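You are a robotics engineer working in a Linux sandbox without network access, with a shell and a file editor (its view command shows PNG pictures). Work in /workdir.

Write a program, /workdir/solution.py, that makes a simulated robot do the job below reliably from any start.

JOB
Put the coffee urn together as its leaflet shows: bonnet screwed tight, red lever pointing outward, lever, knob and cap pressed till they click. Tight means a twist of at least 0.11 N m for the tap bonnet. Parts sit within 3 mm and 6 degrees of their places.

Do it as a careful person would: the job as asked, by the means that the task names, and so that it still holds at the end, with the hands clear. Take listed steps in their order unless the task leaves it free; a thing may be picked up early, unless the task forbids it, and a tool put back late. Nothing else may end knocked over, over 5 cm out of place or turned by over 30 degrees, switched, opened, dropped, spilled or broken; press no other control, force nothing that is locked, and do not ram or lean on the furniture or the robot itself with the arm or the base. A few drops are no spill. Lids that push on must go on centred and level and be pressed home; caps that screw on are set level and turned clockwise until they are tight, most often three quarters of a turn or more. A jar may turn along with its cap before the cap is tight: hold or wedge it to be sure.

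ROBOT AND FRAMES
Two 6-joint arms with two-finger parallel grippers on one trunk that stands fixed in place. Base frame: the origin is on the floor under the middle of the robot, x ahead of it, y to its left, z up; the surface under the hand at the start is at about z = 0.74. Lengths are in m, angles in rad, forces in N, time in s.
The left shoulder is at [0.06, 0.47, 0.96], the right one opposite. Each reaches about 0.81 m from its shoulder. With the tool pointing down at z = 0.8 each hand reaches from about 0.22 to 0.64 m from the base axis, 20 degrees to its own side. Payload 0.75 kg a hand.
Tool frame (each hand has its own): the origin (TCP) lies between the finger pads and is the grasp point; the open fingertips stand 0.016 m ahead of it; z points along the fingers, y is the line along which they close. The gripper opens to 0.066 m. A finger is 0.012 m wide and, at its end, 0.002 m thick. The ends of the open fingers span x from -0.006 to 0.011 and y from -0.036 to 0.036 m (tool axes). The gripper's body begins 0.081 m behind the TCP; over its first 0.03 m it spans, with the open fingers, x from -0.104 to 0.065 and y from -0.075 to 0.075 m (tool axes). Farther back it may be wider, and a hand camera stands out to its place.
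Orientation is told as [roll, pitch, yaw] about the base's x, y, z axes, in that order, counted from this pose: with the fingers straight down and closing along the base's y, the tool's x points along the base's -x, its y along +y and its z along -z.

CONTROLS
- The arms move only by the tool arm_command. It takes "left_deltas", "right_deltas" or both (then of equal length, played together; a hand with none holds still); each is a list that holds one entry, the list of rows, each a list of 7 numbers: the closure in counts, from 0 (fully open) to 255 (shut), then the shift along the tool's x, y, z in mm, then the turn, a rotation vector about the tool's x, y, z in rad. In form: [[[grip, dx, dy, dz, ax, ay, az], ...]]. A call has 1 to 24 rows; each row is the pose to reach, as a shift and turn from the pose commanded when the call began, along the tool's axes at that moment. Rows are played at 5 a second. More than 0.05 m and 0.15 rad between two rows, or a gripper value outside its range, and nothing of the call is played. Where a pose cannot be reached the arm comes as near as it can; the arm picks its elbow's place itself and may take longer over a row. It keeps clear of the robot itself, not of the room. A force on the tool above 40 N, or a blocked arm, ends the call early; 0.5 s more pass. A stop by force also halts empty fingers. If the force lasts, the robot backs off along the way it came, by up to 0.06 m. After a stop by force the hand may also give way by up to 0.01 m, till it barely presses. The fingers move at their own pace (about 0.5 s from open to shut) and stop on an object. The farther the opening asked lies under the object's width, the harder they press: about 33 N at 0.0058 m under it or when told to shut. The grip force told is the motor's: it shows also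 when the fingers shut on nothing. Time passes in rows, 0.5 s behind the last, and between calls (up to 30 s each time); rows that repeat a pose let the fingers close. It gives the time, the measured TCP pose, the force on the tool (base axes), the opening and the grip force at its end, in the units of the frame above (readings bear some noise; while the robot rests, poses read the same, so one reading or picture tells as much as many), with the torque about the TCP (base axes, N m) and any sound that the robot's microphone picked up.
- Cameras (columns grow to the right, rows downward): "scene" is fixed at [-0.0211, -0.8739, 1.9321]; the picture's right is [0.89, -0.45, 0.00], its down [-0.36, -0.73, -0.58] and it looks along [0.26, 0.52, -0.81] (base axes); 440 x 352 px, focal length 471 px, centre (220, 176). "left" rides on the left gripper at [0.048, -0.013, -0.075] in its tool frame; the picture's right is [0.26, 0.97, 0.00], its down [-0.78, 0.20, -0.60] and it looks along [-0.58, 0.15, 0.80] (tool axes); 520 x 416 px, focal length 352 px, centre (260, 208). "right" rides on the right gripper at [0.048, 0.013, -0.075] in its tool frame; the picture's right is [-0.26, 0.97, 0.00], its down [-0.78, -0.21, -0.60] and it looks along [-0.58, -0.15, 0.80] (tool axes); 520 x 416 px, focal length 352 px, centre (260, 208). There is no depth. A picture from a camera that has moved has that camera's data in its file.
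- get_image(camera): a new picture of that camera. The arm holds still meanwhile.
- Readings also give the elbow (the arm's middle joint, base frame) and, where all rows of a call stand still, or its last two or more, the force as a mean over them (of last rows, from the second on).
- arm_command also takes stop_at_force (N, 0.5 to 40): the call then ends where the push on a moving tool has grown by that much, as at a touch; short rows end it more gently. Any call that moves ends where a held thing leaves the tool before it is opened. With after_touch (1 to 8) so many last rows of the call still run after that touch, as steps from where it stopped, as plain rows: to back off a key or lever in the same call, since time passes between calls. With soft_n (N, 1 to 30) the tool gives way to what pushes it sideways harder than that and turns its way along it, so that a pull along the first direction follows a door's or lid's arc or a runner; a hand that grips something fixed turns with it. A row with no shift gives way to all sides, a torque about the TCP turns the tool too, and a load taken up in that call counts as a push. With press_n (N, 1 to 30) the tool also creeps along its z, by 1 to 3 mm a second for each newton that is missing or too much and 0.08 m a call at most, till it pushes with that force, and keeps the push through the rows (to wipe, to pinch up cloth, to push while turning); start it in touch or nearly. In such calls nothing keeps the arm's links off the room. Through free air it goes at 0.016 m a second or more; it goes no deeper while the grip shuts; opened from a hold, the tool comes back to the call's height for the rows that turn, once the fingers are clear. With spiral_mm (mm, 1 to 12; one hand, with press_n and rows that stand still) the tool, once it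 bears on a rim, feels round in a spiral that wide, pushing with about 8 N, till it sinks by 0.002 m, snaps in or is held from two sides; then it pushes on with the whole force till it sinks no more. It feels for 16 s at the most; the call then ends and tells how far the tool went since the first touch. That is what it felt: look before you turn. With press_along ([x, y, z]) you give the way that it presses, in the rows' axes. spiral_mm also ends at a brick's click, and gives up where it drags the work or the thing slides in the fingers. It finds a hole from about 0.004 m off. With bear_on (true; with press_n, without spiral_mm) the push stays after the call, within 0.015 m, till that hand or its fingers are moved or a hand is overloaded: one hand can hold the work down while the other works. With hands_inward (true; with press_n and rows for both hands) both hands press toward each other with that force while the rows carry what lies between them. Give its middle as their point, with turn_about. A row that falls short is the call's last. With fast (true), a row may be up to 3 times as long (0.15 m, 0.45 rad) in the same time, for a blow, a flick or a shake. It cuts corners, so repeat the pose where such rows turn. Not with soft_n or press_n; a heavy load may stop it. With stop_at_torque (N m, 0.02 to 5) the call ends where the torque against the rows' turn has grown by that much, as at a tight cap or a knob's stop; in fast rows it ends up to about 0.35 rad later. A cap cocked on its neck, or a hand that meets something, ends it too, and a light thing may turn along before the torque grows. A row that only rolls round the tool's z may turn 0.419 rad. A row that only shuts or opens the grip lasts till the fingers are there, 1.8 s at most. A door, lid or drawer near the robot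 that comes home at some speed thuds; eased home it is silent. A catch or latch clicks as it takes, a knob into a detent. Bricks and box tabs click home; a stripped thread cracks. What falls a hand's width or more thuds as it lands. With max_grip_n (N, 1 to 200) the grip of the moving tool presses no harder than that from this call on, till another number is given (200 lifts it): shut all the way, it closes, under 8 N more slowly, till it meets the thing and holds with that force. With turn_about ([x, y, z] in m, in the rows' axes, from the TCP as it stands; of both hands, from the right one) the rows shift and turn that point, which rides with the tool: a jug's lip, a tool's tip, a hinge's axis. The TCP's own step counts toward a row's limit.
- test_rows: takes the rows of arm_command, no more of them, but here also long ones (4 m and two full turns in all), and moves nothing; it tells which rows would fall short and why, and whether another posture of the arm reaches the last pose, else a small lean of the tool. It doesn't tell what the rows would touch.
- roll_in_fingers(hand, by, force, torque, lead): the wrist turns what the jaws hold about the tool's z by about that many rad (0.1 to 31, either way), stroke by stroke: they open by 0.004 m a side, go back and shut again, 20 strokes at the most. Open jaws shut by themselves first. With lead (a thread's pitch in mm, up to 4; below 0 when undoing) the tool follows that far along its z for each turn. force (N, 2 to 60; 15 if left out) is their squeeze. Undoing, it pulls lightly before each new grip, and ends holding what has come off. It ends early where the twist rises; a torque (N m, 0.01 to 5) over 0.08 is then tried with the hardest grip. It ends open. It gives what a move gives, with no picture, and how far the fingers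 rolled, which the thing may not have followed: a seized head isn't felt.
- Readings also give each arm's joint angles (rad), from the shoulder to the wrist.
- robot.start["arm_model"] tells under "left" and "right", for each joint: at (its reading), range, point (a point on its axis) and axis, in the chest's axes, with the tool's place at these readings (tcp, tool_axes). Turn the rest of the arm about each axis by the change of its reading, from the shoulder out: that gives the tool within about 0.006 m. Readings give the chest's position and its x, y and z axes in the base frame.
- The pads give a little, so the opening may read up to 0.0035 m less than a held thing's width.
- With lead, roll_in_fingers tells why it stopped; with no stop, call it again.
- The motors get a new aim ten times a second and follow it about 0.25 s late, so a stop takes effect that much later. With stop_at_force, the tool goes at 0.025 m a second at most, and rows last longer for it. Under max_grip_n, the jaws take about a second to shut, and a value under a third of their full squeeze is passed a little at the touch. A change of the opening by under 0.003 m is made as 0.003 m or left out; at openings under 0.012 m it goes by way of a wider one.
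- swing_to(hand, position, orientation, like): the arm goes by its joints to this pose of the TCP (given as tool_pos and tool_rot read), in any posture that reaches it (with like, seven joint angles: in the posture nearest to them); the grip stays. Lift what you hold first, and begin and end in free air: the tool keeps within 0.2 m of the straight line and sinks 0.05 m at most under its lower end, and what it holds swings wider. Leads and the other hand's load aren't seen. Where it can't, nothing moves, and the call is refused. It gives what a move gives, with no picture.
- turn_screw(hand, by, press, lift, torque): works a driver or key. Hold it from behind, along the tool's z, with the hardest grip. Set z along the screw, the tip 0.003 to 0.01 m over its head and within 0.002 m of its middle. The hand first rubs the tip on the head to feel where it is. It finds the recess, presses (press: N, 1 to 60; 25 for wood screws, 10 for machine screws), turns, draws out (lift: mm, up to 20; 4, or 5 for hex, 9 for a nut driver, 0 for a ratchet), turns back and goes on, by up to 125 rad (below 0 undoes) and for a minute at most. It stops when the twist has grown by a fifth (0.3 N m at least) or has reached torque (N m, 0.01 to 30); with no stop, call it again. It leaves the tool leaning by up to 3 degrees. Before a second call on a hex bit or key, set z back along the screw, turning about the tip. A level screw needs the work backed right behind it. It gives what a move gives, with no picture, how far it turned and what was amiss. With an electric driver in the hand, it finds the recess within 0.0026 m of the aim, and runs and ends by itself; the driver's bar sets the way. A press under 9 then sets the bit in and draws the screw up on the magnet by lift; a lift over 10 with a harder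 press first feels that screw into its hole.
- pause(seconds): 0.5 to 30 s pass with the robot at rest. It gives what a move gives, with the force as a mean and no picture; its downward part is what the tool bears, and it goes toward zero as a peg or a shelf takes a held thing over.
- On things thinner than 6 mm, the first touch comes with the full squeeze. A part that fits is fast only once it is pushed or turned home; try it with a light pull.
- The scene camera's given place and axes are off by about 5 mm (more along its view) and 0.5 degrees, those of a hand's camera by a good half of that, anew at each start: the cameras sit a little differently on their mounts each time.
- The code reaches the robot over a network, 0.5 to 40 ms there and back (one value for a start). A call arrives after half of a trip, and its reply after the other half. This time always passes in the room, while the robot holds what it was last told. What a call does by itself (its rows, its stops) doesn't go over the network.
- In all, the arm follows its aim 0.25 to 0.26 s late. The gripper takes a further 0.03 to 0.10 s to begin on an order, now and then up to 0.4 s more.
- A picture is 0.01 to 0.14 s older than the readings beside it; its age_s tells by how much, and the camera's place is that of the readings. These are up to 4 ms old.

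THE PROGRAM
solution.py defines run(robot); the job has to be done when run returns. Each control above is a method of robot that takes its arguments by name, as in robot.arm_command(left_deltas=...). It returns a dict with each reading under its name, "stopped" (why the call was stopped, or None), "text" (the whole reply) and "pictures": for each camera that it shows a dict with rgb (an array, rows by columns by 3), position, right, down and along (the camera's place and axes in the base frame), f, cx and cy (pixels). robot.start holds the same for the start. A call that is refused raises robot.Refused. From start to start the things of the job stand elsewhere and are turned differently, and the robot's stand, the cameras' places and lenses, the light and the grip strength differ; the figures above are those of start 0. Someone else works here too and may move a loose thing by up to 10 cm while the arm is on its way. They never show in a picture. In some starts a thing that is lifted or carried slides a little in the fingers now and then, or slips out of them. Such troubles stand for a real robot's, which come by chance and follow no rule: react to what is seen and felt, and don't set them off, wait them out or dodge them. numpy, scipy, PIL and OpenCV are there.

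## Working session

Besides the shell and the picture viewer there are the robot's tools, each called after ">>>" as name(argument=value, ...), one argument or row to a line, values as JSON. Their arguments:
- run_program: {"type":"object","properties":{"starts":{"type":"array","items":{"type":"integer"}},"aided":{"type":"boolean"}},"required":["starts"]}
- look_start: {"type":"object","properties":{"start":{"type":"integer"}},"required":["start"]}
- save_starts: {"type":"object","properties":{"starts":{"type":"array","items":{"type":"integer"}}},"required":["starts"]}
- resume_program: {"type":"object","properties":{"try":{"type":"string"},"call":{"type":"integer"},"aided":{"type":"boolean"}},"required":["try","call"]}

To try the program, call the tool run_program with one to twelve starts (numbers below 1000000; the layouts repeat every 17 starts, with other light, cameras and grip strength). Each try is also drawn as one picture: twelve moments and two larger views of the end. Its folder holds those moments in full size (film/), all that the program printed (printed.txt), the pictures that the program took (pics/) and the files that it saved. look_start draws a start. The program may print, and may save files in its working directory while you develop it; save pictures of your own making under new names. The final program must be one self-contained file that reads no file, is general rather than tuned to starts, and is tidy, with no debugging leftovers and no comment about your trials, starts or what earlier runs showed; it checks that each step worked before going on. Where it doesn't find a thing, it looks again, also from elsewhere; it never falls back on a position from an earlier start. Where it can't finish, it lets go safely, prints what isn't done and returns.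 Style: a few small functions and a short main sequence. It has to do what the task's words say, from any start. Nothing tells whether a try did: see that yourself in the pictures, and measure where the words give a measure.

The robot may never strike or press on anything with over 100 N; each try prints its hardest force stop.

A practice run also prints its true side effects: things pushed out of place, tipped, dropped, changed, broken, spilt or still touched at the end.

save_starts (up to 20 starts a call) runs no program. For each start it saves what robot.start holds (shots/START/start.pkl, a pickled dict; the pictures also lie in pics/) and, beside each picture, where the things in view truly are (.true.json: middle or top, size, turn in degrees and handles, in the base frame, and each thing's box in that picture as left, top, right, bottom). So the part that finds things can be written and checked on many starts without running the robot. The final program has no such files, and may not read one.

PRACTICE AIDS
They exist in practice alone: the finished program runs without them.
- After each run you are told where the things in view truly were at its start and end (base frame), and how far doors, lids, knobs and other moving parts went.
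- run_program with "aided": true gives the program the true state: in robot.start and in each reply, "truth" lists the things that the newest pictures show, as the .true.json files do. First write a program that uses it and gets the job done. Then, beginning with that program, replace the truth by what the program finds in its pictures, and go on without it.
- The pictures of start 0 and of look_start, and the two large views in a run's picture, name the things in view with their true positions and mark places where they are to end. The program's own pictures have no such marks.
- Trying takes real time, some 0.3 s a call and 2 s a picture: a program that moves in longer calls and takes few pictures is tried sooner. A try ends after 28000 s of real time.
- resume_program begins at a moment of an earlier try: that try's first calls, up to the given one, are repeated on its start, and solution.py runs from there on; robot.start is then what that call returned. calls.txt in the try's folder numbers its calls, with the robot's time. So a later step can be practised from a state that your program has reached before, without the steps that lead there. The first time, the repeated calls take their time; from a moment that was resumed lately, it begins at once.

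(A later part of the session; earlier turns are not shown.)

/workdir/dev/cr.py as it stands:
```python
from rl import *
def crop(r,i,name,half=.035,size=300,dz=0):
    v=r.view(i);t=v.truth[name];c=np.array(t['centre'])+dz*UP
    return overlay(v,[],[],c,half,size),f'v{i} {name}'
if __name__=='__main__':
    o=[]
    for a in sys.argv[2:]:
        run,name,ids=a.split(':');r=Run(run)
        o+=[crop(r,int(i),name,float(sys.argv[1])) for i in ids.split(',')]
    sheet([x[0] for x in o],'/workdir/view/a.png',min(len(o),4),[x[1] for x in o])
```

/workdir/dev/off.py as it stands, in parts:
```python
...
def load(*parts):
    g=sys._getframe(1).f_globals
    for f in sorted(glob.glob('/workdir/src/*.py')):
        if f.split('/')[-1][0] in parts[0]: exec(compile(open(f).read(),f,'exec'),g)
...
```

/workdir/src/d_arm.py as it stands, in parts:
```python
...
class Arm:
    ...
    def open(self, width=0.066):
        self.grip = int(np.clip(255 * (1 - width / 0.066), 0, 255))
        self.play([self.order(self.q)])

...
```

View /workdir/view/a.png

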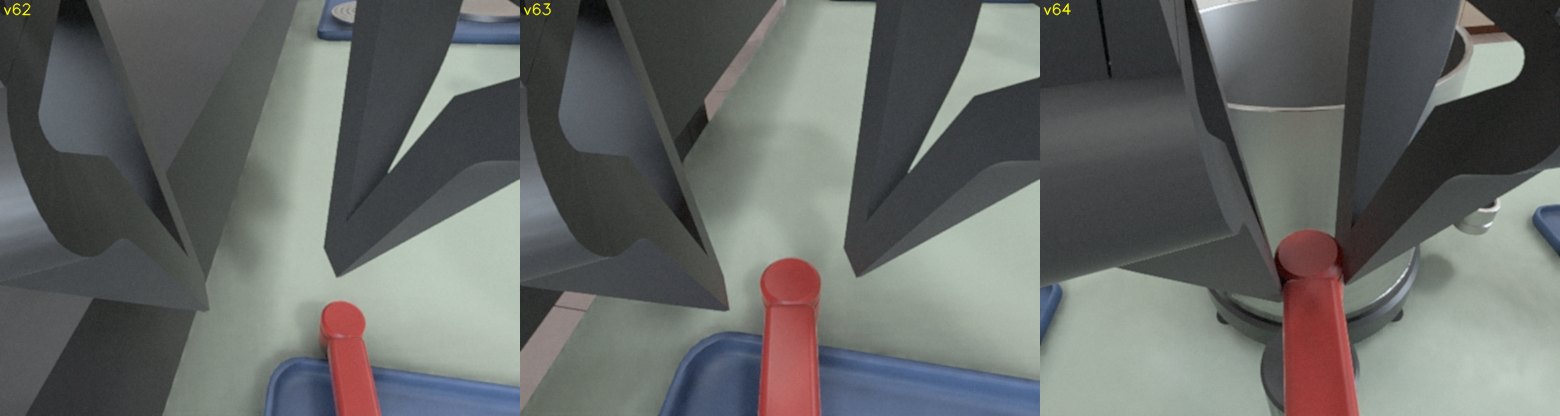

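>>> run_program(
  starts=[18,21,29,30],
  aided=true,
)

```text
start 18: the program ran to its end; ended at 242 s after 206 calls; force stops 0; side effects: none; picture: runs/016_start18/film.png
truly, at the start (base frame, m): coffee urn middle [0.543, -0.079, 0.827], turned -94.0 degrees; pump tube middle [0.47, -0.542, 0.813], turned 136.0 degrees; grounds basket middle [0.515, -0.353, 0.768], turned 70.0 degrees; water spreader middle [0.342, 0.244, 0.761], turned -86.0 degrees; urn lid middle [0.491, 0.321, 0.763], turned -86.0 degrees; tap plunger middle [0.248, -0.323, 0.773], turned -163.0 degrees; tap spring middle [0.323, -0.48, 0.752], turned 121.0 degrees; gauge seal middle [0.292, -0.335, 0.757], turned 41.0 degrees; gauge tube middle [0.455, -0.45, 0.805], turned -90.0 degrees; sight knob middle [0.331, 0.404, 0.758], turned -12.0 degrees; tap bonnet middle [0.35, -0.403, 0.761], turned -54.0 degrees; tap lever middle [0.284, -0.243, 0.754], turned -157.0 degrees; gauge cap middle [0.349, -0.314, 0.752], turned -73.0 degrees; parts tray middle [0.43, 0.302, 0.746], turned -86.0 degrees; parts tray middle [0.42, -0.365, 0.755], turned -90.0 degrees
truly, at the end (base frame, m): coffee urn middle [0.543, -0.079, 0.827], turned -94.0 degrees; pump tube middle [0.47, -0.542, 0.813], turned 136.0 degrees; grounds basket middle [0.515, -0.353, 0.768], turned 70.0 degrees; water spreader middle [0.342, 0.244, 0.761], turned -86.0 degrees; tap plunger middle [0.248, -0.323, 0.773], turned -163.0 degrees; tap spring middle [0.323, -0.48, 0.752], turned 121.0 degrees; gauge seal middle [0.292, -0.335, 0.757], turned 32.0 degrees; gauge tube middle [0.561, -0.175, 0.847], turned -4.0 degrees; sight knob middle [0.331, 0.404, 0.758], turned -12.0 degrees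; tap bonnet middle [0.35, -0.403, 0.761], turned -54.0 degrees; tap lever middle [0.284, -0.243, 0.754], turned -157.0 degrees; gauge cap middle [0.56, -0.175, 0.905], turned 178.0 degrees; parts tray middle [0.42, -0.365, 0.755], turned -90.0 degrees; coffee urn leaflet middle [0.86, -0.089, 0.873], turned -99.0 degrees; parts tray middle [0.43, 0.302, 0.746], turned -86.0 degrees

.
.
.
.
.
.
.
.
.
.
.
.
.
.
.
.
.
.
.
.
.
.
.
.
.
.
.
.
.
.
.
.
.
.
.
.
.
.
.
.
.
.
.
.
.
.
.
.
.
.
.
.
.
.
.
.
.
.
.
.
.
.
.
.
.
.
.
.
.
.
.
.
.
.
.
.
.
.
.
.
.
.
.
.
.
.
.
.
.
.
.
.
.
.
.
.
.
.
.
.
.
.
.
.
.
.
.
.
.
.
.
.
.
.
.
.
.
.
.
.
.
.
.
.
.
.
.
.
.
.
.
.
.
.
.
.
.
.
.
.
.
.
.
.
.
.
.
.
.
.
.
.
.
.
.
.
.
.
.
.
.
.
.
.
.
.
.
.
.
.
.
.
.
.
.
.
.
.
.
.
.
.
.
.
.
.
.
.
.
.
.
.
.
.
.
.
.
.
.
.
.
.
.
.
.
.
.
.
.
.
.
.
.
.
.
.
.
.
.
.
.
.
.
.
.
.
.
.
.
.
.
.
.
.
.
.
.
.
.
.
.
.
.
.
.
.
.
.
.
.
.
.
.
.
.
.
.
.
.
.
.
.
.
.
.
.
.
.
.
.
.
.
.
.
.
.
.
.
.
.
.
.
.
.
.
.
.
.
.
.
.
.
.
.
.
.
.
.
.
.
.
.
.
.
.
.
.
.
.
.
.
.
.
.
.
.
.
.
.
.
.
.
.
.
.
.
.
.
.
.
.
.
.
.
.
.
.
.
.
.
.
.
.
.
.
.
.
.
.
.
.
.
.
.
.
.
.
.
.
.
.
.
.
.
.
.
.
.
.
.
.
.
.
.
.
.
.
.
.
.
.
.
.
.
.
.
.
.
.
.
.
.
.
.
.
.
.
.
.
.
.
.
.
.
.
.
.
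.
.
.
.
.
.
.
.
.
.
.
.
.
.
.
.
.
.
.
.
.
.
.
.
.
.
.
.
.
.
.
.
.
.
.
.
.
.
.
.
.
.
.
.
.
.
.
.
.
.
.
.
.
.
.
.
.
.
.
.
.
.
.
.
.
.
.
.
.
.
.
.
.
.
.
.
.
.
.
.
.
.
.
.
.
.
.
.
.
.
.
.
.
.
.
.
.
.
.
.
.
.
.
.
.
.
.
.
.
.
.
.
.
.
.
.
.
.
.
.
.
.
.
.
.
.
.
.
.
.
.
.
.
.
.
.
.
.
.
.
.
.
.
.
.
.
.
.
.
.
.
.
.
.
.
.
.
.
.
.
.
.
.
.
.
.
.
.
.
.
.
.
.
.
.
.
.
.
.
.
.
.
.
.
.
.
.
.
.
.
.
.
.
.
.
.
.
.
.
.
.
.
.
.
.
.
.
.
.
.
.
.
.
.
.
.
.
.
.
.
.
.
.
.
.
.
.
.
.
.
.
.
.
.
.
.
.
.
.
.
.
.
.
.
.
.
.
.
.
.
.
.
.
.
.
.
.
.
.
.
.
.
.
.
.
.
.
.
.
.
.
.
.
.
.
.
.
.
.
.
.
.
.
.
.
.
.
.
.
.
.
.
.
.
.
.
.
.
.
.
.
.
.
.
.
.
.
.
.
.
.
.
.
.
.
.
.
.
.
.
.
.
.
.
.
.
.
.
.
.
.
.
.
.
.
.
.
.
.
.
.
.
.
.
.
.
.
.
.
.
.
.
.
.
.
.
.
.
.
.
.
.
.
.
.
.
.
.
.
.
.
.
.
.
.
.
.
.
.
.
.
.
.
.
.
.
.
.
.
.
.
.
.
.
.
.
.
.
.
.
.
.
.
.
.
.
.
.
.
.
.
.
.
.
.
.
.
.
.
.
.
.
.
.
.
.
.
.
.
.
.
.
.
.
.
.
.
.
.
.
.
.
.
.
.
.
.
.
.
.
.
.
.
.
.
.
.
.
.
.
.
.
.
.
.
.
.
.
.
.
.
.
.
.
.
.
.
.
.
.
.
.
.
.
.
.
.
.
.
.
.
.
.
.
.
.
.
.
.
.
.
.
.
.
.
.
.
.
.
.
.
.
.
.
.
.
.
.
.
.
.
.
.
.
.
.
.
.
.
.
.
.
.
.
.
.
.
.
.
.
.
.
.
.
.
.
.
.
.
.
.
.
.
.
.
.
.
.
.
.
.
.
.
.
.
.
.
.
.
.
.
.
.
.
.
.
.
.
.
.
.
.
.
.
.
.
.
.
.
.
.
.
.
.
.
.
.
.
.
.
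.
.
.
.
.
.
.
.
.
.
.
.
.
.
.
.
.
.
.
.
.
.
.
.
.
.
.
.
.
.
.
.
.
.
.
.
.
.
.
.
.
.
.
.
.
.
.
.
.
.
.
.
.
.
.
.
.
.
.
.
.
.
.
.
.
.
.
.
.
.
.
.
.
.
.
.
.
.
.
.
.
.
.
.
.
.
.
.
.
.
.
.
.
.
.
.
.
.
.
.
.
.
.
.
.
.
.
.
.
.
.
.
.
.
.
.
.
.
.
.
.
.
.
.
.
.
.
.
.
.
.
.
.
.
.
.
.
.
.
.
.
.
.
.
.
.
.
.
.
.
.
.
.
.
.
.
.
.
.
.
.
.
.
.
.
.
.
.
.
.
.
.
.
.
.
.
.
.
.
.
.
.
.
.
.
.
.
.
.
.
.
.
.
.
.
.
.
.
.
.
.
.
.
.
.
.
.
.
.
.
.
.
.
.
.
.
.
.
.
.
.
.
.
.
.
.
.
.
.
.
.
.
.
.
.
.
.
.
.
.
.
.

start 21: the program ran to its end; ended at 119 s after 106 calls; force stops 2, the hardest at 40 N; side effects: urn seal is still touched; picture: runs/016_start21/film.png
truly, at the start (base frame, m): coffee urn middle [0.509, 0.016, 0.827], turned -93.0 degrees; pump tube middle [0.39, -0.432, 0.813], turned -167.0 degrees; grounds basket middle [0.5, -0.22, 0.768], turned -90.0 degrees; water spreader middle [0.343, 0.399, 0.759], turned -162.0 degrees; urn lid middle [0.501, 0.441, 0.763], turned -80.0 degrees; tap plunger middle [0.368, -0.176, 0.777], turned -24.0 degrees; tap spring middle [0.319, -0.286, 0.752], turned 114.0 degrees; gauge seal middle [0.288, -0.345, 0.757], turned -71.0 degrees; gauge tube middle [0.455, -0.35, 0.805], turned -90.0 degrees; sight knob middle [0.294, 0.507, 0.758], turned -99.0 degrees; tap bonnet middle [0.295, -0.434, 0.757], turned 95.0 degrees; tap lever middle [0.263, -0.156, 0.754], turned -113.0 degrees; gauge cap middle [0.451, -0.459, 0.748], turned 180.0 degrees; parts tray middle [0.42, -0.265, 0.755], turned -90.0 degrees
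truly, at the end (base frame, m): coffee urn middle [0.5, 0.012, 0.827], turned -103.0 degrees; pump tube middle [0.39, -0.432, 0.813], turned -167.0 degrees; grounds basket middle [0.5, -0.22, 0.768], turned -90.0 degrees; water spreader middle [0.343, 0.399, 0.759], turned -162.0 degrees; urn lid middle [0.501, 0.441, 0.763], turned -80.0 degrees; tap plunger middle [0.368, -0.176, 0.777], turned -24.0 degrees; tap spring middle [0.319, -0.286, 0.752], turned 114.0 degrees; gauge seal middle [0.502, -0.089, 0.802], turned 71.0 degrees; gauge tube middle [0.455, -0.35, 0.805], turned -90.0 degrees; sight knob middle [0.294, 0.507, 0.758], turned -99.0 degrees; tap bonnet middle [0.295, -0.434, 0.757], turned 95.0 degrees; tap lever middle [0.263, -0.156, 0.754], turned -113.0 degrees; gauge cap middle [0.451, -0.459, 0.748], turned 180.0 degrees; parts tray middle [0.42, -0.265, 0.755], turned -90.0 degrees; parts tray middle [0.443, 0.415, 0.746], turned -80.0 degrees; coffee urn leaflet middle [0.82, 0.171, 0.873], turned -86.0 degrees

.
.
.
.
.
.
.
.
.
.
.
.
.
.
.
.
.
.
.
.
.
.
.
.
.
.
.
.
.
.
.
.
.
.
.
.
.
.
.
.
.
.
.
.
.
.
.
.
.
.
.
.
.
.
.
.
.
.
.
.
.
.
.
.
.
.
.
.
.
.
.
.
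.
.
.
.
.
.
.
.
.
.
.
.
.
.
.
.
.
.
.
.
.
.
.
.
.
.
.
.
.
.
.
.
.
.
.
.
.
.
.
.
.
.
.
.
.
.
.
.
.
.
.
.
.
.
.
.
.
.
.
.
.
.
.
.
.
.
.
.
.
.
.
.
.
.
.
.
.
.
.
.
.
.
.
.
.
.
.
.
.
.
.
.
.
.
.
.
.
.
.
.
.
.
.
.
.
.
.
.
.
.
.
.
.
.
.
.
.
.
.
.
.
.
.
.
.
.
.
.
.
.
.
.
.
.
.
.
.
.
.
.
.
.
.
.
.
.
.
.
.
.
.
.
.
.
.
.
.
.
.
.
.
.
.
.
.
.
.
.
.
.
.
.
.
.
.
.
.
.
.
.
.
.
.
.
.
.
.
.
.
.
.
.
.
.
.
.
.
.
.
.
.
.
.
.
.
.
.
.
.
.
.
.
.
.
.
.
.
.
.
.
.
.
.
.
.
.
.
.
.
.
.
.
.
.
.
.
.
.
.
.
.
.
.
.
.
.
.
.
.
.
.
.
.
.
.
.
.
.
.
.
.
.
.
.
.
.
.
.
.
.
.
.
.
.
.
.
.
.
.
.
.
.
.
.
.
.
.
.
.
.
.
.
.
.
.
.
.
.
.
.
.
.
.
.
.
.
.
.
.
.
.
.
.
.
.
.
.
.
.
.
.
.
.
.
.
.
.
.
.
.
.
.
.
.
.
.
.
.
.
.
.
.
.
.
.
.
.
.
.
.
.
.
.
.
.
.
.
.
.
.
.
.
.
.
.
.
.
.
.
.
.
.
.
.
.
.
.
.
.
.
.
.
.
.
.
.
.
.
.
.
.
.
.
.
.
.
.
.
.
.
.
.
.
.
.
.
.
.
.
.
.
.
.
.
.
.
.
.
.
.
.
.
.
.
.
.
.
.
.
.
.
.
.
.
.
.
.
.
.
.
.
.
.
.
.
.
.
.
.
.
.
.
.
.
.
.
.
.
.
.
.
.
.
.
.
.
.
.
.
.
.
.
.
.
.
.
.
.
.
.
.
.
.
.
.
.
.
.
.
.
.
.
.
.
.
.
.
.
.
.
.
.
.
.
.
.
.
.
.
.
.
.
.
.
.
.
.
.
.
.
.
.
.
.
.
.
.
.
.
.
.
.
.
.
.
.
.
.
.
.
.
.
.
.
.
.
.
.
.
.
.
.
.
.
.
.
.
.
.
.
.
.
.
.
.
.
.
.
.
.
.
.
.
.
.
.
.
.
.
.
.
.
.
.
.
.
.
.
.
.
.
.
.
.
.
.
.
.
.
.
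.
.
.
.
.
.
.
.
.
.
.
.
.
.
.
.
.
.
.
.
.
.
.
.
.
.
.
.
.
.
.
.
.
.
.
.
.
.
.
.
.
.
.
.
.
.
.
.
.
.
.
.
.
.
.
.
.
.
.
.
.
.
.
.
.
.
.
.
.
.
.
.
.
.
.
.
.
.
.
.
.
.
.
.
.
.
.
.
.
.
.
.
.
.
.
.
.
.
.
.
.
.
.
.
.
.
.
.
.
.
.
.
.
.
.
.
.
.
.
.
.
.
.
.
.
.
.
.
.
.
.
.
.
.
.
.
.
.
.
.
.
.
.
.
.
.
.
.
.
.
.
.
.
.
.
.
.
.
.
.
.
.
.
.
.
.
.
.
.
.
.
.
.
.
.
.
.
.
.
.
.
.
.
.
.
.
.
.
.
.
.
.
.
.
.
.
.
.
.
.
.
.
.
.
.
.
.
.
.
.
.
.
.
.
.
.
.
.
.
.
.
.
.
.
.
.
.
.
.
.
.
.
.
.
.
.
.
.
.
.
.
.
.
.
.
.
.
.
.
.
.
.
.
.
.
.
.
.
.
.
.
.
.
.
.
.
.
.
.
.
.
.
.
.
.
.
.
.
.
.
.
.
.
.
.
.
.
.
.
.
.
.
.
.
.
.
.
.
.
.
.
.
.
.
.
.
.
.
.
.
.
.
.
.
.
.
.
.
.
.
.
.
.
.
.
.
.
.
.
.
.
.
.
.
.
.
.
.
.
.
.
.
.
.
.
.
.
.
.
.
.
.
.
.
.
.
.
.
.
.
.
.
.
.
.
.
.
.
.
.
.
.
.
.
.
.
.
.
.
.
.
.
.
.
.
.
.
.
.
.
.
.
.
.
.
.
.
.
.
.
.
.
.
.
.
.
.
.
.
.
.
.
.
.
.
.
.
.
.
.
.
.
.
.
.
.
.
.
.
.
.
.
.
.
.
.
.
.
.
.
.
.
.
.
.
.
.
.
.
.
.
.
.
.
.
.
.
.
.
.
.
.
.
.
.
.
.
.
.
.
.
.
.
.
.
.
.
.
.
.
.
.
.
.
.
.
.
.
.
.
.
.
.
.
.
.
.
.
.
.
.
.
.
.
.
.
.
.
.
.
.
.
.
.
.
.
.
.
.
.
.
.
.
.
.
.
.
.
.
.
.
.
.
.
.
.
.
.
.
.
.
.
.
.
.
.
.
.
.
.
.
.
.
.
.
.
.
.
.
.
.
.
.
.
.
.
.
.
.
.
.
.
.
.
.
.
.

start 29: the program ran to its end; ended at 190 s after 167 calls; force stops 0; side effects: none; picture: runs/016_start29/film.png
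truly, at the start (base frame, m): coffee urn middle [0.547, 0.093, 0.827], turned -89.0 degrees; pump tube middle [0.554, -0.34, 0.817], turned -73.0 degrees; grounds basket middle [0.5, -0.22, 0.768], turned -90.0 degrees; water spreader middle [0.295, 0.35, 0.762], turned 25.0 degrees; urn lid middle [0.494, 0.423, 0.763], turned -80.0 degrees; tap plunger middle [0.39, -0.185, 0.777], turned -90.0 degrees; tap spring middle [0.303, -0.308, 0.752], turned 45.0 degrees; gauge seal middle [0.596, -0.277, 0.753], turned 52.0 degrees; gauge tube middle [0.455, -0.35, 0.805], turned -90.0 degrees; sight knob middle [0.269, 0.517, 0.756], turned 117.0 degrees; tap bonnet middle [0.294, -0.374, 0.761], turned 111.0 degrees; tap lever middle [0.311, -0.187, 0.754], turned -90.0 degrees; gauge cap middle [0.475, -0.385, 0.752], turned 156.0 degrees; parts tray middle [0.42, -0.265, 0.755], turned -90.0 degrees; parts tray middle [0.435, 0.397, 0.746], turned -80.0 degrees
truly, at the end (base frame, m): coffee urn middle [0.547, 0.093, 0.827], turned -89.0 degrees; pump tube middle [0.566, -0.344, 0.817], turned -70.0 degrees; grounds basket middle [0.512, -0.223, 0.768], turned -88.0 degrees; water spreader middle [0.295, 0.35, 0.762], turned 25.0 degrees; urn lid middle [0.494, 0.423, 0.763], turned -80.0 degrees; tap plunger middle [0.401, -0.192, 0.777], turned -90.0 degrees; tap spring middle [0.317, -0.318, 0.752], turned 47.0 degrees; gauge seal middle [0.575, -0.004, 0.801], turned 119.0 degrees; gauge tube middle [0.57, -0.005, 0.847], turned 51.0 degrees; sight knob middle [0.269, 0.517, 0.756], turned 117.0 degrees; tap bonnet middle [0.31, -0.385, 0.761], turned 113.0 degrees; gauge cap middle [0.511, -0.383, 0.752], turned 179.0 degrees; parts tray middle [0.433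, -0.271, 0.755], turned -88.0 degrees; parts tray middle [0.435, 0.397, 0.746], turned -80.0 degrees

.
.
.
.
.
.
.
.
.
.
.
.
.
.
.
.
.
.
.
.
.
.
.
.
.
.
.
.
.
.
.
.
.
.
.
.
.
.
.
.
.
.
.
.
.
.
.
.
.
.
.
.
.
.
.
.
.
.
.
.
.
.
.
.
.
.
.
.
.
.
.
.
.
.
.
.
.
.
.
.
.
.
.
.
.
.
.
.
.
.
.
.
.
.
.
.
.
.
.
.
.
.
.
.
.
.
.
.
.
.
.
.
.
.
.
.
.
.
.
.
.
.
.
.
.
.
.
.
.
.
.
.
.
.
.
.
.
.
.
.
.
.
.
.
.
.
.
.
.
.
.
.
.
.
.
.
.
.
.
.
.
.
.
.
.
.
.
.
.
.
.
.
.
.
.
.
.
.
.
.
.
.
.
.
.
.
.
.
.
.
.
.
.
.
.
.
.
.
.
.
.
.
.
.
.
.
.
.
.
.
.
.
.
.
.
.
.
.
.
.
.
.
.
.
.
.
.
.
.
.
.
.
.
.
.
.
.
.
.
.
.
.
.
.
.
.
.
.
.
.
.
.
.
.
.
.
.
.
.
.
.
.
.
.
.
.
.
.
.
.
.
.
.
.
.
.
.
.
.
.
.
.
.
.
.
.
.
.
.
.
.
.
.
.
.
.
.
.
.
.
.
.
.
.
.
.
.
.
.
.
.
.
.
.
.
.
.
.
.
.
.
.
.
.
.
.
.
.
.
.
.
.
.
.
.
.
.
.
.
.
.
.
.
.
.
.
.
.
.
.
.
.
.
.
.
.
.
.
.
.
.
.
.
.
.
.
.
.
.
.
.
.
.
.
.
.
.
.
.
.
.
.
.
.
.
.
.
.
.
.
.
.
.
.
.
.
.
.
.
.
.
.
.
.
.
.
.
.
.
.
.
.
.
.
.
.
.
.
.
.
.
.
.
.
.
.
.
.
.
.
.
.
.
.
.
.
.
.
.
.
.
.
.
.
.
.
.
.
.
.
.
.
.
.
.
.
.
.
.
.
.
.
.
.
.
.
.
.
.
.
.
.
.
.
.
.
.
.
.
.
.
.
.
.
.
.
.
.
.
.
.
.
.
.
.
.
.
.
.
.
.
.
.
.
.
.
.
.
.
.
.
.
.
.
.
.
.
.
.
.
.
.
.
.
.
.
.
.
.
.
.
.
.
.
.
.
.
.
.
.
.
.
.
.
.
.
.
.
.
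.
.
.
.
.
.
.
.
.
.
.
.
.
.
.
.
.
.
.
.
.
.
.
.
.
.
.
.
.
.
.
.
.
.
.
.
.
.
.
.
.
.
.
.
.
.
.
.
.
.
.
.
.
.
.
.
.
.
.
.
.
.
.
.
.
.
.
.
.
.
.
.
.
.
.
.
.
.
.
.
.
.
.
.
.
.
.
.
.
.
.
.
.
.
.
.
.
.
.
.
.
.
.
.
.
.
.
.
.
.
.
.
.
.
.
.
.
.
.
.
.
.
.
.
.
.
.
.
.
.
.
.
.
.
.
.
.
.
.
.
.
.
.
.
.
.
.
.
.
.
.
.
.
.
.
.
.
.
.
.
.
.
.
.
.
.
.
.
.
.
.
.
.
.
.
.
.
.
.
.
.
.
.
.
.
.
.
.
.
.
.
.
.
.
.
.
.
.
.
.
.
.
.
.
.
.
.
.
.
.
.
.
.
.
.
.
.
.
.
.
.
.
.
.
.
.
.
.
.
.
.
.
.
.
.
.
.
.
.
.
.
.
.
.
.
.
.
.
.
.
.
.
.
.
.
.
.
.
.
.
.
.
.
.
.
.
.
.
.
.
.
.
.
.
.
.
.
.
.
.
.
.
.
.
.
.
.
.
.
.
.
.
.
.
.
.
.
.
.
.
.
.
.
.
.
.
.
.
.
.
.
.
.
.
.
.
.
.
.
.
.
.
.
.
.
.
.
.
.
.
.
.
.
.
.
.
.
.
.
.
.
.
.
.
.
.
.
.
.
.
.
.
.
.
.
.
.
.
.
.
.
.
.
.
.
.
.
.
.
.
.
.
.
.
.
.
.
.
.
.
.
.
.
.
.
.
.
.
.
.
.
.
.
.
.
.
.
.
.
.
.
.
.
.
.
.
.
.
.
.
.
.
.
.
.
.
.
.
.
.
.
.
.
.
.
.
.
.
.
.
.
.
.
.
.
.
.
.
.
.
.
.
.
.
.
.
.
.
.
.
.
.
.
.
.
.
.
.
.
.
.
.
.
.
.
.
.
.
.
.
.
.
.
.
.
.
.
.
.
.
.
.
.
.
.
.
.
.
.
.
.
.
.
.
.
.
.
.
.
.
.
.
.
.
.
.
.
.
.
.
.
.
.
.
.
.
.
.
.
.
.
.
.
.
.
.
.
.
.
.
.
.
.
.
.
.
.
.
.
.
.
.
.
.
.
.
.
.
.
.
.
.
.
.
.
.
.
.
.
.
.
.
.
.
.
.
.
.
.
.
.
.
.
.
.
.
.
.
.
.
.
.
.
.
.
.
.
.
.
.
.
.
.
.
.
.
.
.
.
.
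.
.
.
.
.
.
.
.
.
.
.
.
.
.
.
.
.
.
.
.
.
.
.
.
.
.
.
.
.
.
.
.
.
.
.
.
.
.
.
.
.
.
.
.
.
.
.
.
.
.
.
.
.
.
.
.
.
.
.
.
.
.
.
.
.
.
.
.
.
.
.
.
.
.
.
.
.
.
.
.
.
.
.
.
.
.
.
.
.
.
.
.
.
.
.
.
.
.
.
.

start 30: the program ran to its end; ended at 251 s after 220 calls; force stops 0; side effects: none; picture: runs/016_start30/film.png
truly, at the start (base frame, m): coffee urn middle [0.556, 0.036, 0.827], turned -89.0 degrees; pump tube middle [0.648, -0.453, 0.813], turned -124.0 degrees; grounds basket middle [0.537, -0.251, 0.768], turned -89.0 degrees; water spreader middle [0.362, 0.357, 0.762], turned 168.0 degrees; urn lid middle [0.589, 0.384, 0.764], turned 8.0 degrees; tap plunger middle [0.298, -0.222, 0.773], turned 107.0 degrees; gauge seal middle [0.465, -0.372, 0.757], turned 146.0 degrees; gauge tube middle [0.505, -0.35, 0.805], turned -90.0 degrees; sight knob middle [0.371, 0.476, 0.758], turned 11.0 degrees; tap bonnet middle [0.433, -0.281, 0.761], turned 172.0 degrees; tap lever middle [0.33, -0.154, 0.754], turned -88.0 degrees; gauge cap middle [0.405, -0.451, 0.748], turned 175.0 degrees; parts tray middle [0.47, -0.265, 0.755], turned -90.0 degrees
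truly, at the end (base frame, m): coffee urn middle [0.556, 0.036, 0.827], turned -89.0 degrees; pump tube middle [0.648, -0.453, 0.813], turned -124.0 degrees; grounds basket middle [0.537, -0.251, 0.768], turned -89.0 degrees; water spreader middle [0.362, 0.357, 0.762], turned 168.0 degrees; urn lid middle [0.589, 0.384, 0.764], turned 8.0 degrees; tap plunger middle [0.298, -0.222, 0.773], turned 107.0 degrees; gauge seal middle [0.585, -0.061, 0.803], turned 121.0 degrees; gauge tube middle [0.585, -0.06, 0.847], turned -142.0 degrees; sight knob middle [0.371, 0.476, 0.758], turned 11.0 degrees; tap bonnet middle [0.433, -0.281, 0.761], turned 172.0 degrees; tap lever middle [0.329, -0.154, 0.754], turned -88.0 degrees; gauge cap middle [0.585, -0.06, 0.905], turned 114.0 degrees; parts tray middle [0.47, -0.265, 0.755], turned -90.0 degrees; coffee urn leaflet middle [0.847, -0.03, 0.873], turned -88.0 degrees; parts tray middle [0.508, 0.381, 0.746], turned -94.0 degrees

.
.
.
.
.
.
.
.
.
.
.
.
.
.
.
.
.
.
.
.
.
.
.
.
.
.
.
.
.
.
.
.
.
.
.
.
.
.
.
.
.
.
.
.
.
.
.
.
.
.
.
.
.
.
.
.
.
.
.
.
.
.
.
.
.
.
.
.
.
.
.
.
.
.
.
.
.
.
.
.
.
.
.
.
.
.
.
.
.
.
.
.
.
.
.
.
.
.
.
.
.
.
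.
.
.
.
.
.
.
.
.
.
.
.
.
.
.
.
.
.
.
.
.
.
.
.
.
.
.
.
.
.
.
.
.
.
.
.
.
.
.
.
.
.
.
.
.
.
.
.
.
.
.
.
.
.
.
.
.
.
.
.
.
.
.
.
.
.
.
.
.
.
.
.
.
.
.
.
.
.
.
.
.
.
.
.
.
.
.
.
.
.
.
.
.
.
.
.
.
.
.
.
.
.
.
.
.
.
.
.
.
.
.
.
.
.
.
.
.
.
.
.
.
.
.
.
.
.
.
.
.
.
.
.
.
.
.
.
.
.
.
.
.
.
.
.
.
.
.
.
.
.
.
.
.
.
.
.
.
.
.
.
.
.
.
.
.
.
.
.
.
.
.
.
.
.
.
.
.
.
.
.
.
.
.
.
.
.
.
.
.
.
.
.
.
.
.
.
.
.
.
.
.
.
.
.
.
.
.
.
.
.
.
.
.
.
.
.
.
.
.
.
.
.
.
.
.
.
.
.
.
.
.
.
.
.
.
.
.
.
.
.
.
.
.
.
.
.
.
.
.
.
.
.
.
.
.
.
.
.
.
.
.
.
.
.
.
.
.
.
.
.
.
.
.
.
.
.
.
.
.
.
.
.
.
.
.
.
.
.
.
.
.
.
.
.
.
.
.
.
.
.
.
.
.
.
.
.
.
.
.
.
.
.
.
.
.
.
.
.
.
.
.
.
.
.
.
.
.
.
.
.
.
.
.
.
.
.
.
.
.
.
.
.
.
.
.
.
.
.
.
.
.
.
.
.
.
.
.
.
.
.
.
.
.
.
.
.
.
.
.
.
.
.
.
.
.
.
.
.
.
.
.
.
.
.
.
.
.
.
.
.
.
.
.
.
.
.
.
.
.
.
.
.
.
.
.
.
.
.
.
.
.
.
.
.
.
.
.
.
.
.
.
.
.
.
.
.
.
.
.
.
.
.
.
.
.
.
.
.
.
.
.
.
.
.
.
.
.
.
.
.
.
.
.
.
.
.
.
.
.
.
.
.
.
.
.
.
.
.
.
.
.
.
.
.
.
.
.
.
.
.
.
.
.
.
.
.
.
.
.
.
.
.
.
.
.
.
.
.
.
.
.
.
.
.
.
.
.
.
.
.
.
.
.
.
.
.
.
.
.
.
.
.
.
.
.
.
.
.
.
.
.
.
.
.
.
.
.
.
.
.
.
.
.
.
.
.
.
.
.
.
.
.
.
.
.
.
.
.
.
.
.
.
.
.
.
.
.
.
.
.
.
.
.
.
.
.
.
.
.
.
.
.
.
.
.
.
.
.
.
.
.
.
.
.
.
.
.
.
.
.
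.
.
.
.
.
.
.
.
.
.
.
.
.
.
.
.
.
.
.
.
.
.
.
.
.
.
.
.
.
.
.
.
.
.
.
.
.
.
.
.
.
.
.
.
.
.
.
.
.
.
.
.
.
.
.
.
.
.
.
.
.
.
.
.
.
.
.
.
.
.
.
.
.
.
.
.
.
.
.
.
.
.
.
.
.
.
.
.
.
.
.
.
.
.
.
.
.
.
.
.
.
.
.
.
.
.
.
.
.
.
.
.
.
.
.
.
.
.
.
.
.
.
.
.
.
.
.
.
.
.
.
.
.
.
.
.
.
.
.
.
.
.
.
.
.
.
.
.
.
.
.
.
.
.
.
.
.
.
.
.
.
.
.
.
.
.
.
.
.
.
.
.
.
.
.
.
.
.
.
.
.
.
.
.
.
.
.
.
.
.
.
.
.
.
.
.
.
.
.
.
.
.
.
.
.
.
.
.
.
.
.
.
.
.
.
.
.
.
.
.
.
.
.
.
.
.
.
.
.
.
.
.
.
.
.
.
.
.
.
.
.
.
.
.
.
.
.
.
.
.
.
.
.
.
.
.
.
.
.
.
.
.
.
.
.
.
.
.
.
.
.
.
.
.
.
.
.
.
.
.
.
.
.
.
.
.
.
.
.
.
.
.
.
.
.
.
.
.
.
.
.
.
.
.
.
.
.
.
.
.
.
.
.
.
.
.
.
.
.
.
.
.
.
.
.
.
.
.
.
.
.
.
.
.
.
.
.
.
.
.
.
.
.
.
.
.
.
.
.
.
.
.
.
.
.
.
.
.
.
.
.
.
.
.
.
.
.
.
.
.
.
.
.
.
.
.
.
.
.
.
.
.
.
.
.
.
.
.
.
.
.
.
.
.
.
.
.
.
.
.
.
.
.
.
.
.
.
.
.
.
.
.
.
.
.
.
.
.
.
.
.
.
.
.
.
.
.
.
.
.
.
.
.
.
.
.
.
.
.
.
.
.
.
.
.
.
.
.
.
.
.
.
.
.
.
.
.
.
.
.
.
.
.
.
.
.
.
.
.
.
.
.
.
.
.
.
.
.
.
.
.
.
.
.
.
.
.
.
.
.
.
.
.
.
.
.
.
.
.
.
.
.
.
.
.
.
.
.
.
.
.
.
.
.
.
.
.
.
.
.
.
.
.
.
.
.
.
.
.
.
.
.
.
.
.
.
.
.
.
.
.
.
.
.
.
.
.
```

```bash
cd /workdir; cat >> dev/hooks.py <<'E'
_print, _trace = print, open('trace.txt', 'w')
def print(*a, file=None, **k): _print(*a, file=_trace, flush=True, **k)
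E
for s in 18 21 29 30; do echo "#### $s"; grep -v "^\.$" runs/016_start$s/printed.txt | grep -v "  fit\|hover\|push l\|^$" | sed 's/urn \[.*\] //' | cut -c1-125 | awk 'NR<=46'; done
```

```text
#### 18
== seal 21:41:50
 route right 0.7 tilt 20 None
  TEXT 50.3 stopped in row 4 (right hand): the held thing left the tool; the commanded pose is now the measured one ['stopped
 width 0.0 13.6
 lowered h 55.7 lat [-0.4 -0.1] lean 0.0 F [-4.7 -2.8 -0.8]
   TRUTH seal v20/20 z [ 4.0 31.0] lat [259.5 298.9] tilt 0 -94.0 0
   TRUTH seal v21/21 z [ 4.0 31.0] lat [259.5 298.9] tilt 0 -94.0 0
 tamp lean 10.158704585841221
 touch [ 0.6 -0.0 16.2]
   TRUTH seal v25/25 z [ 4.0 31.0] lat [259.5 298.9] tilt 0 -94.0 0
  push r 3 left [-0.9 -2.1 10.3] F [-2.6 -1.3  1.3]
  push r 2 left [-1.4 -2.0  6.3] F [-0.8 -1.1  0.4]
  push r 2 left [-0.9 -2.1  2.8] F [-1.7  0.6  1.2]
  push r 2 left [-0.7 -1.8 -0.3] F [-0.2  0.9  1.9]
   TRUTH seal v26/26 z [ 4.0 31.0] lat [259.5 298.9] tilt 0 -94.0 0
   TRUTH seal v27/27 z [ 4.0 31.0] lat [259.5 298.9] tilt 0 -94.0 0
== tube 21:43:15
 route right 0.4 tilt 10 None
 width 10.6 22.9
 lowered h 48.1 lat [1.6 2.6] lean 0.3 F [-0.4  0.4  1.0]
   TRUTH tube v34/34 z [ 46.0 168.0] lat [ -0.7 121.3] tilt 1 -94.0 0
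  push r 3 left [-0.2  1.2  6.1] F [-5.5 -3.2  5.1]
  push r 6 left [0.1 0.6 5.6] F [-3.9 -0.8  9.1]
  push r 9 left [0.2 0.6 5.5] F [ 5.5  3.4 15.5]
  push r 11 left [0.2 0.3 5.3] F [ 0.5  2.2 17.6]
  push r 12 left [-0.1 -0.0  5.2] F [-0.9 -0.2 17.7]
 driven h 47.7 lat [ 0.1 -2.6] lean 1.5 F [ 0.6  0.5 -0.4]
 centred h 47.9 lat [-0.1 -0.2] lean 0.3 F [-4.0 -1.3 -1.8]
   TRUTH tube v35/35 z [ 46.0 168.0] lat [  0.4 120.4] tilt 0 -94.0 0
== cap 21:44:43
 route right 0.4 tilt 10 None
 width 18.6 32.4
 lowered h 165.0 lat [0.7 0.7] lean 0.2 F [-7.2 -3.6 -1.2]
   TRUTH cap v42/42 z [165.0 182.0] lat [  2.3 120.5] tilt 1 -94.0 0
  push r 3 left [-0.9 -0.1  9.7] F [-3.4 -1.3 -0.3]
  push r 2 left [ 0.4 -0.5  7.2] F [2.9 1.0 4.5]
  push r 3 left [1.6 0.0 6.9] F [ 6.6  3.9 11.2]
  TEXT 228.6 None ['heard: snap']
  push r 5 left [ 1.3 -0.5  5.9] F [0.2 1.6 9.6]
 driven h 157.4 lat [ 1.0 -1.5] lean 0.5 F [-4.5 -2.9 -1.4]
   TRUTH cap v45/45 z [157.0 175.0] lat [  2.2 122.5] tilt 1 -94.0 0
 centred h 157.3 lat [-0.7  0.3] lean 0.1 F [ 8.1  4.2 -0.4]
   TRUTH cap v46/46 z [156.0 173.0] lat [  3.3 120.6] tilt 1 -94.0 0
#### 21
== seal 21:41:48
 route right 0.7 tilt 20 None
 width 16.0 3.9
 lowered h 53.9 lat [-0.1  0.4] lean 0.2 F [-3.7 -1.5  0.0]
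   TRUTH seal v20/20 z [57.0 85.0] lat [  0.8 124.8] tilt 1 -93.0 0
   TRUTH seal v21/21 z [57.0 85.0] lat [  0.8 123.8] tilt 1 -93.0 0
 tamp lean 20.254999518603622
 touch [ 0.9  0.0 14.9]
   TRUTH seal v25/25 z [56.0 84.0] lat [  0.8 124.8] tilt 3 -93.0 0
  push r 3 left [ 1.2 -0.8 13.7] F [3.5 1.2 5.8]
  push r 5 left [ 0.9 -3.0 11.6] F [1.9 0.1 7.5]
  push r 6 left [ 1.0 -2.8 10.3] F [-0.6 -1.9  8.4]
  push r 7 left [ 0.7 -2.6  8.9] F [ 1.9  0.6 10.7]
  push r 9 left [ 0.7 -2.5  7.3] F [-2.6 -2.1 13.1]
  push r 10 left [ 0.5 -2.3  6.0] F [-1.7 -1.0 14.5]
  push r 12 left [ 0.7 -2.1  4.5] F [ 0.0  0.2 16.2]
  push r 14 left [ 0.6 -2.5  2.8] F [ 4.2  3.0 15.5]
  push r 15 left [ 0.5 -6.0 -5.2] F [ 3.2  1.0 15.6]
   TRUTH seal v26/26 z [45.0 75.0] lat [  1.1 124.4] tilt 6 -94.0 0
  TEXT 115.2 stopped in row 5 (right hand): the force on the tool passed its limit at 40 N (the readings are from after the s
   TRUTH seal v27/27 z [44.0 78.0] lat [  2.3 124.3] tilt 18 -99.0 0
== tube 21:43:58
 route right 0.5 tilt 20 None
Traceback (most recent call last):
  File "solution.py", line 1191, in run
    for name in ['seal', 'tube', 'cap']: mech(cell, name)
                                         ~~~~^^^^^^^^^^^^
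  File "solution.py", line 1149, in mech
    site, rest = scout(cell, arm, stand_off(hand + -(fit.hold - 10) * MM * UP * (name == 'tube') * 0.6 + -min(fit.hold, 30) *
                 ~~~~~^^^^^^^^^^^^^^^^^^^^^^^^^^^^^^^^^^^^^^^^^^^^^^^^^^^^^^^^^^^^^^^^^^^^^^^^^^^^^^^^^^^^^^^^^^^^^^^^^^^^^^^
  File "solution.py", line 1040, in scout
    cell.travel(arm, first)
    ~~~~~~~~~~~^^^^^^^^^^^^
  File "solution.py", line 914, in travel
    arm.swing(q)
    ~~~~~~~~~^^^
  File "solution.py", line 641, in swing
    raise Trouble(f"the {self.name} arm did not get where it should")
<run_path>.Trouble: the right arm did not get where it should
#### 29
== seal 21:41:51
 route right 1.5 tilt 30 None
 width 16.0 3.5
 lowered h 53.3 lat [-0.1 -0.1] lean 0.3 F [-0.2  0.5 -1.9]
   TRUTH seal v20/20 z [58.0 86.0] lat [  0.7 125.5] tilt 1 -89.0 0
   TRUTH seal v21/21 z [58.0 86.0] lat [  0.7 124.5] tilt 2 -89.0 0
 tamp lean 30.277988486021204
 touch [ 3.7 -2.4 11.4]
   TRUTH seal v25/25 z [52.0 84.0] lat [ -0.3 124.5] tilt 11 -89.0 0
  push r 3 left [ 2.8 -5.4  5.1] F [5.7 4.0 6.6]
  push r 2 left [ 3.6 -4.8  4.6] F [-8.6 -8.9  7.4]
  push r 4 left [ 2.4 -4.3  2.6] F [-3.8 -3.0  7.4]
  push r 5 left [ 0.7 -2.9 -0.6] F [ 4.6  4.6 10.7]
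   TRUTH seal v26/26 z [47.0 76.0] lat [  1.7 123.5] tilt 5 -89.0 0
   TRUTH seal v27/27 z [47.0 76.0] lat [  1.7 123.5] tilt 5 -89.0 0
== tube 21:44:02
 route right 0.9 tilt 40 None
 width 10.6 25.2
 lowered h 59.2 lat [-0.1  1.1] lean 0.2 F [-4.9 -4.8 -0.7]
   TRUTH tube v34/34 z [ 59.0 181.0] lat [  1.7 123.5] tilt 1 -89.0 0
  push r 3 left [-1.7 -0.4 11.4] F [2.1 2.3 2.9]
  push r 2 left [-2.3 -0.6  4.8] F [1.2 1.0 2.9]
  push r 2 left [-1.4  0.3  3.8] F [-0.4 -0.7  6.0]
  push r 4 left [-0.7  0.5  3.6] F [-3.8 -2.3  7.5]
  push r 7 left [-0.7  0.5  3.6] F [ 2.2  2.6 12.8]
  push r 10 left [-1.7 -0.9  3.4] F [-0.2  1.5 15.4]
  push r 12 left [-2.2 -0.9  3.1] F [ 1.4  1.5 18.4]
 driven h 45.5 lat [-2.5 -2.4] lean 1.1 F [ 1.7  1.4 -0.3]
 centred h 45.2 lat [0.0 0.8] lean 0.2 F [3.9 2.3 0.2]
   TRUTH tube v35/35 z [ 46.0 169.0] lat [  5.7 124.4] tilt 5 -89.0 0
== cap 21:45:15
 route right 1.4 tilt 50 None
Traceback (most recent call last):
  File "solution.py", line 1191, in run
    for name in ['seal', 'tube', 'cap']: mech(cell, name)
                                         ~~~~^^^^^^^^^^^^
  File "solution.py", line 1150, in mech
    pick(cell, part, route)
    ~~~~^^^^^^^^^^^^^^^^^^^
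  File "solution.py", line 968, in pick
    raise Trouble(f"missed the {part.name}")
<run_path>.Trouble: missed the cap
#### 30
== seal 21:41:49
 route right 0.8 tilt 30 None
 width 15.5 3.0
 lowered h 54.7 lat [0.1 0.6] lean 0.2 F [-4.5 -3.4 -3.5]
   TRUTH seal v20/20 z [56.0 84.0] lat [ -1.3 123.5] tilt 1 -89.0 0
   TRUTH seal v21/21 z [56.0 84.0] lat [ -1.3 123.5] tilt 1 -89.0 0
 tamp lean 30.222224463356635
 touch [-1.0  1.2  1.0]
   TRUTH seal v25/25 z [46.0 80.0] lat [  1.7 121.5] tilt 25 -89.0 0
  push r 3 left [-1.7  1.0 -1.2] F [-0.5 -0.3  4.7]
   TRUTH seal v26/26 z [45.0 79.0] lat [  1.7 121.5] tilt 27 -89.0 0
   TRUTH seal v27/27 z [49.0 79.0] lat [  0.7 122.5] tilt 11 -89.0 0
== tube 21:44:02
 route right 0.8 tilt 30 None
 width 10.7 23.6
 lowered h 65.1 lat [1.0 0.2] lean 0.5 F [2.8 3.3 1.0]
   TRUTH tube v34/34 z [ 65.0 187.0] lat [ -1.4 119.5] tilt 3 -89.0 0
  push r 3 left [-0.4 -0.0 22.3] F [2.1 0.6 7.2]
  push r 5 left [-2.7 -3.7 13.0] F [ 0.7 -0.5  5.8]
  push r 2 left [-0.9 -2.4 10.1] F [-0.4 -0.4  5.2]
  push r 2 left [-1.1 -2.4  7.2] F [0.4 0.4 5.9]
  push r 2 left [-1.0 -2.5  3.6] F [0.8 0.4 7.1]
  push r 2 left [-0.1 -2.0  3.8] F [0.7 0.3 7.4]
  push r 5 left [ 0.1 -2.1  3.6] F [-1.5 -1.4 10.7]
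  push r 8 left [-0.3 -3.4  3.1] F [-4.2 -4.8 13.2]
  push r 10 left [-0.9 -3.6  2.0] F [ 0.4 -0.6 15.8]
  push r 12 left [-2.1 -4.8 -1.5] F [ 0.9  0.5 16.8]
 driven h 40.8 lat [-3.3 -6.6] lean 1.6 F [2.8 2.1 0.6]
 centred h 40.9 lat [ 0.7 -1.5] lean 0.5 F [4.9 1.9 1.6]
   TRUTH tube v35/35 z [ 46.0 168.0] lat [ -1.3 121.5] tilt 2 -89.0 0
== cap 21:45:26
 route right 0.8 tilt 30 None
 width 18.5 32.5
 lowered h 156.8 lat [1.2 0.7] lean 0.5 F [4.6 4.0 2.8]
   TRUTH cap v42/42 z [157.0 175.0] lat [ -2.4 120.5] tilt 1 -89.0 0
  push r 3 left [-0.1  1.1  6.1] F [ 7.3  5.0 10.6]
  push r 5 left [-0.7  0.7  6.0] F [ 2.9  2.9 12.4]
  push r 8 left [-0.7 -0.4  5.9] F [ 2.5  1.9 15.7]
  push r 11 left [-1.8 -1.8  5.2] F [ 0.1  0.4 17.2]
  push r 13 left [-2.0 -2.1  4.3] F [ 4.0  2.8 19.4]
  TEXT 238.6 None ['heard: snap']
  push r 16 left [-4.8 -5.5 -7.1] F [ 1.1  1.5 17.6]
 driven h 143.2 lat [-6.2 -6.7] lean 3.1 F [-3.6 -1.7 -1.5]
   TRUTH cap v45/45 z [156.0 174.0] lat [  3.7 126.4] tilt 3 -89.0 0
 centred h 143.7 lat [-0.2 -0.2] lean 0.3 F [-0.3  0.4 -1.5]
   TRUTH cap v46/46 z [156.0 173.0] lat [ -0.3 122.5] tilt 0 -89.0 0
```

```bash
cd /workdir; python3 - <<'E'
import pickle,numpy as np
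np.set_printoptions(precision=1,suppress=True)
for run,t0,t1 in(('016_start18',44,54),('016_start21',44,54)):
    L=pickle.load(open(f'/workdir/runs/{run}/log.pkl','rb'))
    M=L['moves'];k=next(i for i,m in enumerate(M) if m['held'])
    for m in M[k-5:k+2]: print(run,m['t'],len(m['aims']),round(m['w']*1000,1),m['g'],m['F'],m['held'],[e[:200] for e in m['extra']])
E
grep "push l" runs/016_start*/printed.txt | cut -c10-100; grep -A12 "== cap" runs/016_start29/printed.txt | cut -c1-110; cd dev; python3 cr.py 0.03 016_start21:seal:22,25,26,27 016_start30:seal:22,25,26,27
```

```text
016_start18 39.9 1 36.1 0.2 [1.7, 1.1, 0.0] None []
016_start18 44.2 7 36.1 0.0 [1.7, -0.2, -1.9] None []
016_start18 45.9 4 36.1 0.2 [-1.6, -1.0, -0.7] None []
016_start18 47.2 4 36.1 0.0 [2.0, -0.2, -1.9] None []
016_start18 48.5 4 18.9 5.1 [-1.4, -0.3, 0.9] None []
016_start18 50.3 6 0.0 13.6 [0.0, -0.2, -0.4] seal ['stopped in row 4 (right hand): the held thing left the tool; the commanded pose is now the measured one']
016_start18 55.1 5 0.0 13.1 [4.1, 1.5, -1.1] seal []
016_start21 37.8 7 65.9 0.0 [1.6, 0.9, 0.1] None []
016_start21 39.0 1 35.9 0.0 [7.6, 4.9, -0.2] None []
016_start21 44.0 7 35.9 0.0 [-1.2, -0.5, 0.2] None []
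016_start21 45.5 4 35.9 0.0 [1.4, 2.5, -2.1] None []
016_start21 46.9 4 18.8 3.4 [-0.1, -0.8, -0.8] None []
016_start21 48.6 6 16.0 3.9 [-0.7, -0.1, 0.4] seal []
016_start21 54.2 5 16.0 4.1 [-4.2, -3.2, -1.4] seal []
start18/printed.txt:  push l 5 left [-1.7  3.0 12.8] F [ 3.0 -3.3  0.3]
start18/printed.txt:  push l 10 left [-3.3  4.7 10.6] F [-5.8  6.4 -1.2]
start18/printed.txt:  push l 5 left [-0.3  1.2 11.0] F [ 9.4 -8.4  5.0]
start18/printed.txt:  push l 10 left [-3.0  3.8 10.7] F [-5.3  4.9  2.2]
start21/printed.txt:  push l 5 left [ 1.1  0.9 10.8] F [-0.8  0.7  7.9]
start21/printed.txt:  push l 10 left [ 1.1  1.0 10.7] F [ 1.1 -2.0 13.1]
start29/printed.txt:  push l 5 left [ 0.1 -0.1 10.1] F [-0.4 -1.2  7.3]
start29/printed.txt:  push l 10 left [ 0.1  0.0 10.1] F [ 2.6 -0.6 12.6]
start30/printed.txt:  push l 5 left [1.1 0.6 9.9] F [ 5.9 -4.7 13.0]
start30/printed.txt:  push l 10 left [ 0.5  0.9 10.2] F [ 1.5 -0.3 14.1]
start30/printed.txt:  push l 5 left [-0.4 -0.2 11.2] F [-1.0  0.6  7.4]
start30/printed.txt:  push l 10 left [-0.4 -0.1 11.2] F [ 4.4 -2.3 15.1]
== cap 21:45:15
 route right 1.4 tilt 50 None
  fit17 v37 scout urn+tap q0.57 d [-0.6 -0.4  0.2  0.1 -0.0  0.6]
  fit18 v37 scout seal+tube q0.17 d [ 0.7  1.2  2.0 -0.0  0.0  0.0]
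  fit19 v38 pick cap q0.58 d [-4.1  2.1 -0.9  0.1 -0.1  0.0]
  fit20 v39 pick cap q0.53 d [-1.3 -0.2  0.8  0.1  0.1  0.0]
Traceback (most recent call last):
  File "solution.py", line 1191, in run
    for name in ['seal', 'tube', 'cap']: mech(cell, name)
                                         ~~~~^^^^^^^^^^^^
  File "solution.py", line 1150, in mech
    pick(cell, part, route)
    ~~~~^^^^^^^^^^^^^^^^^^^
```

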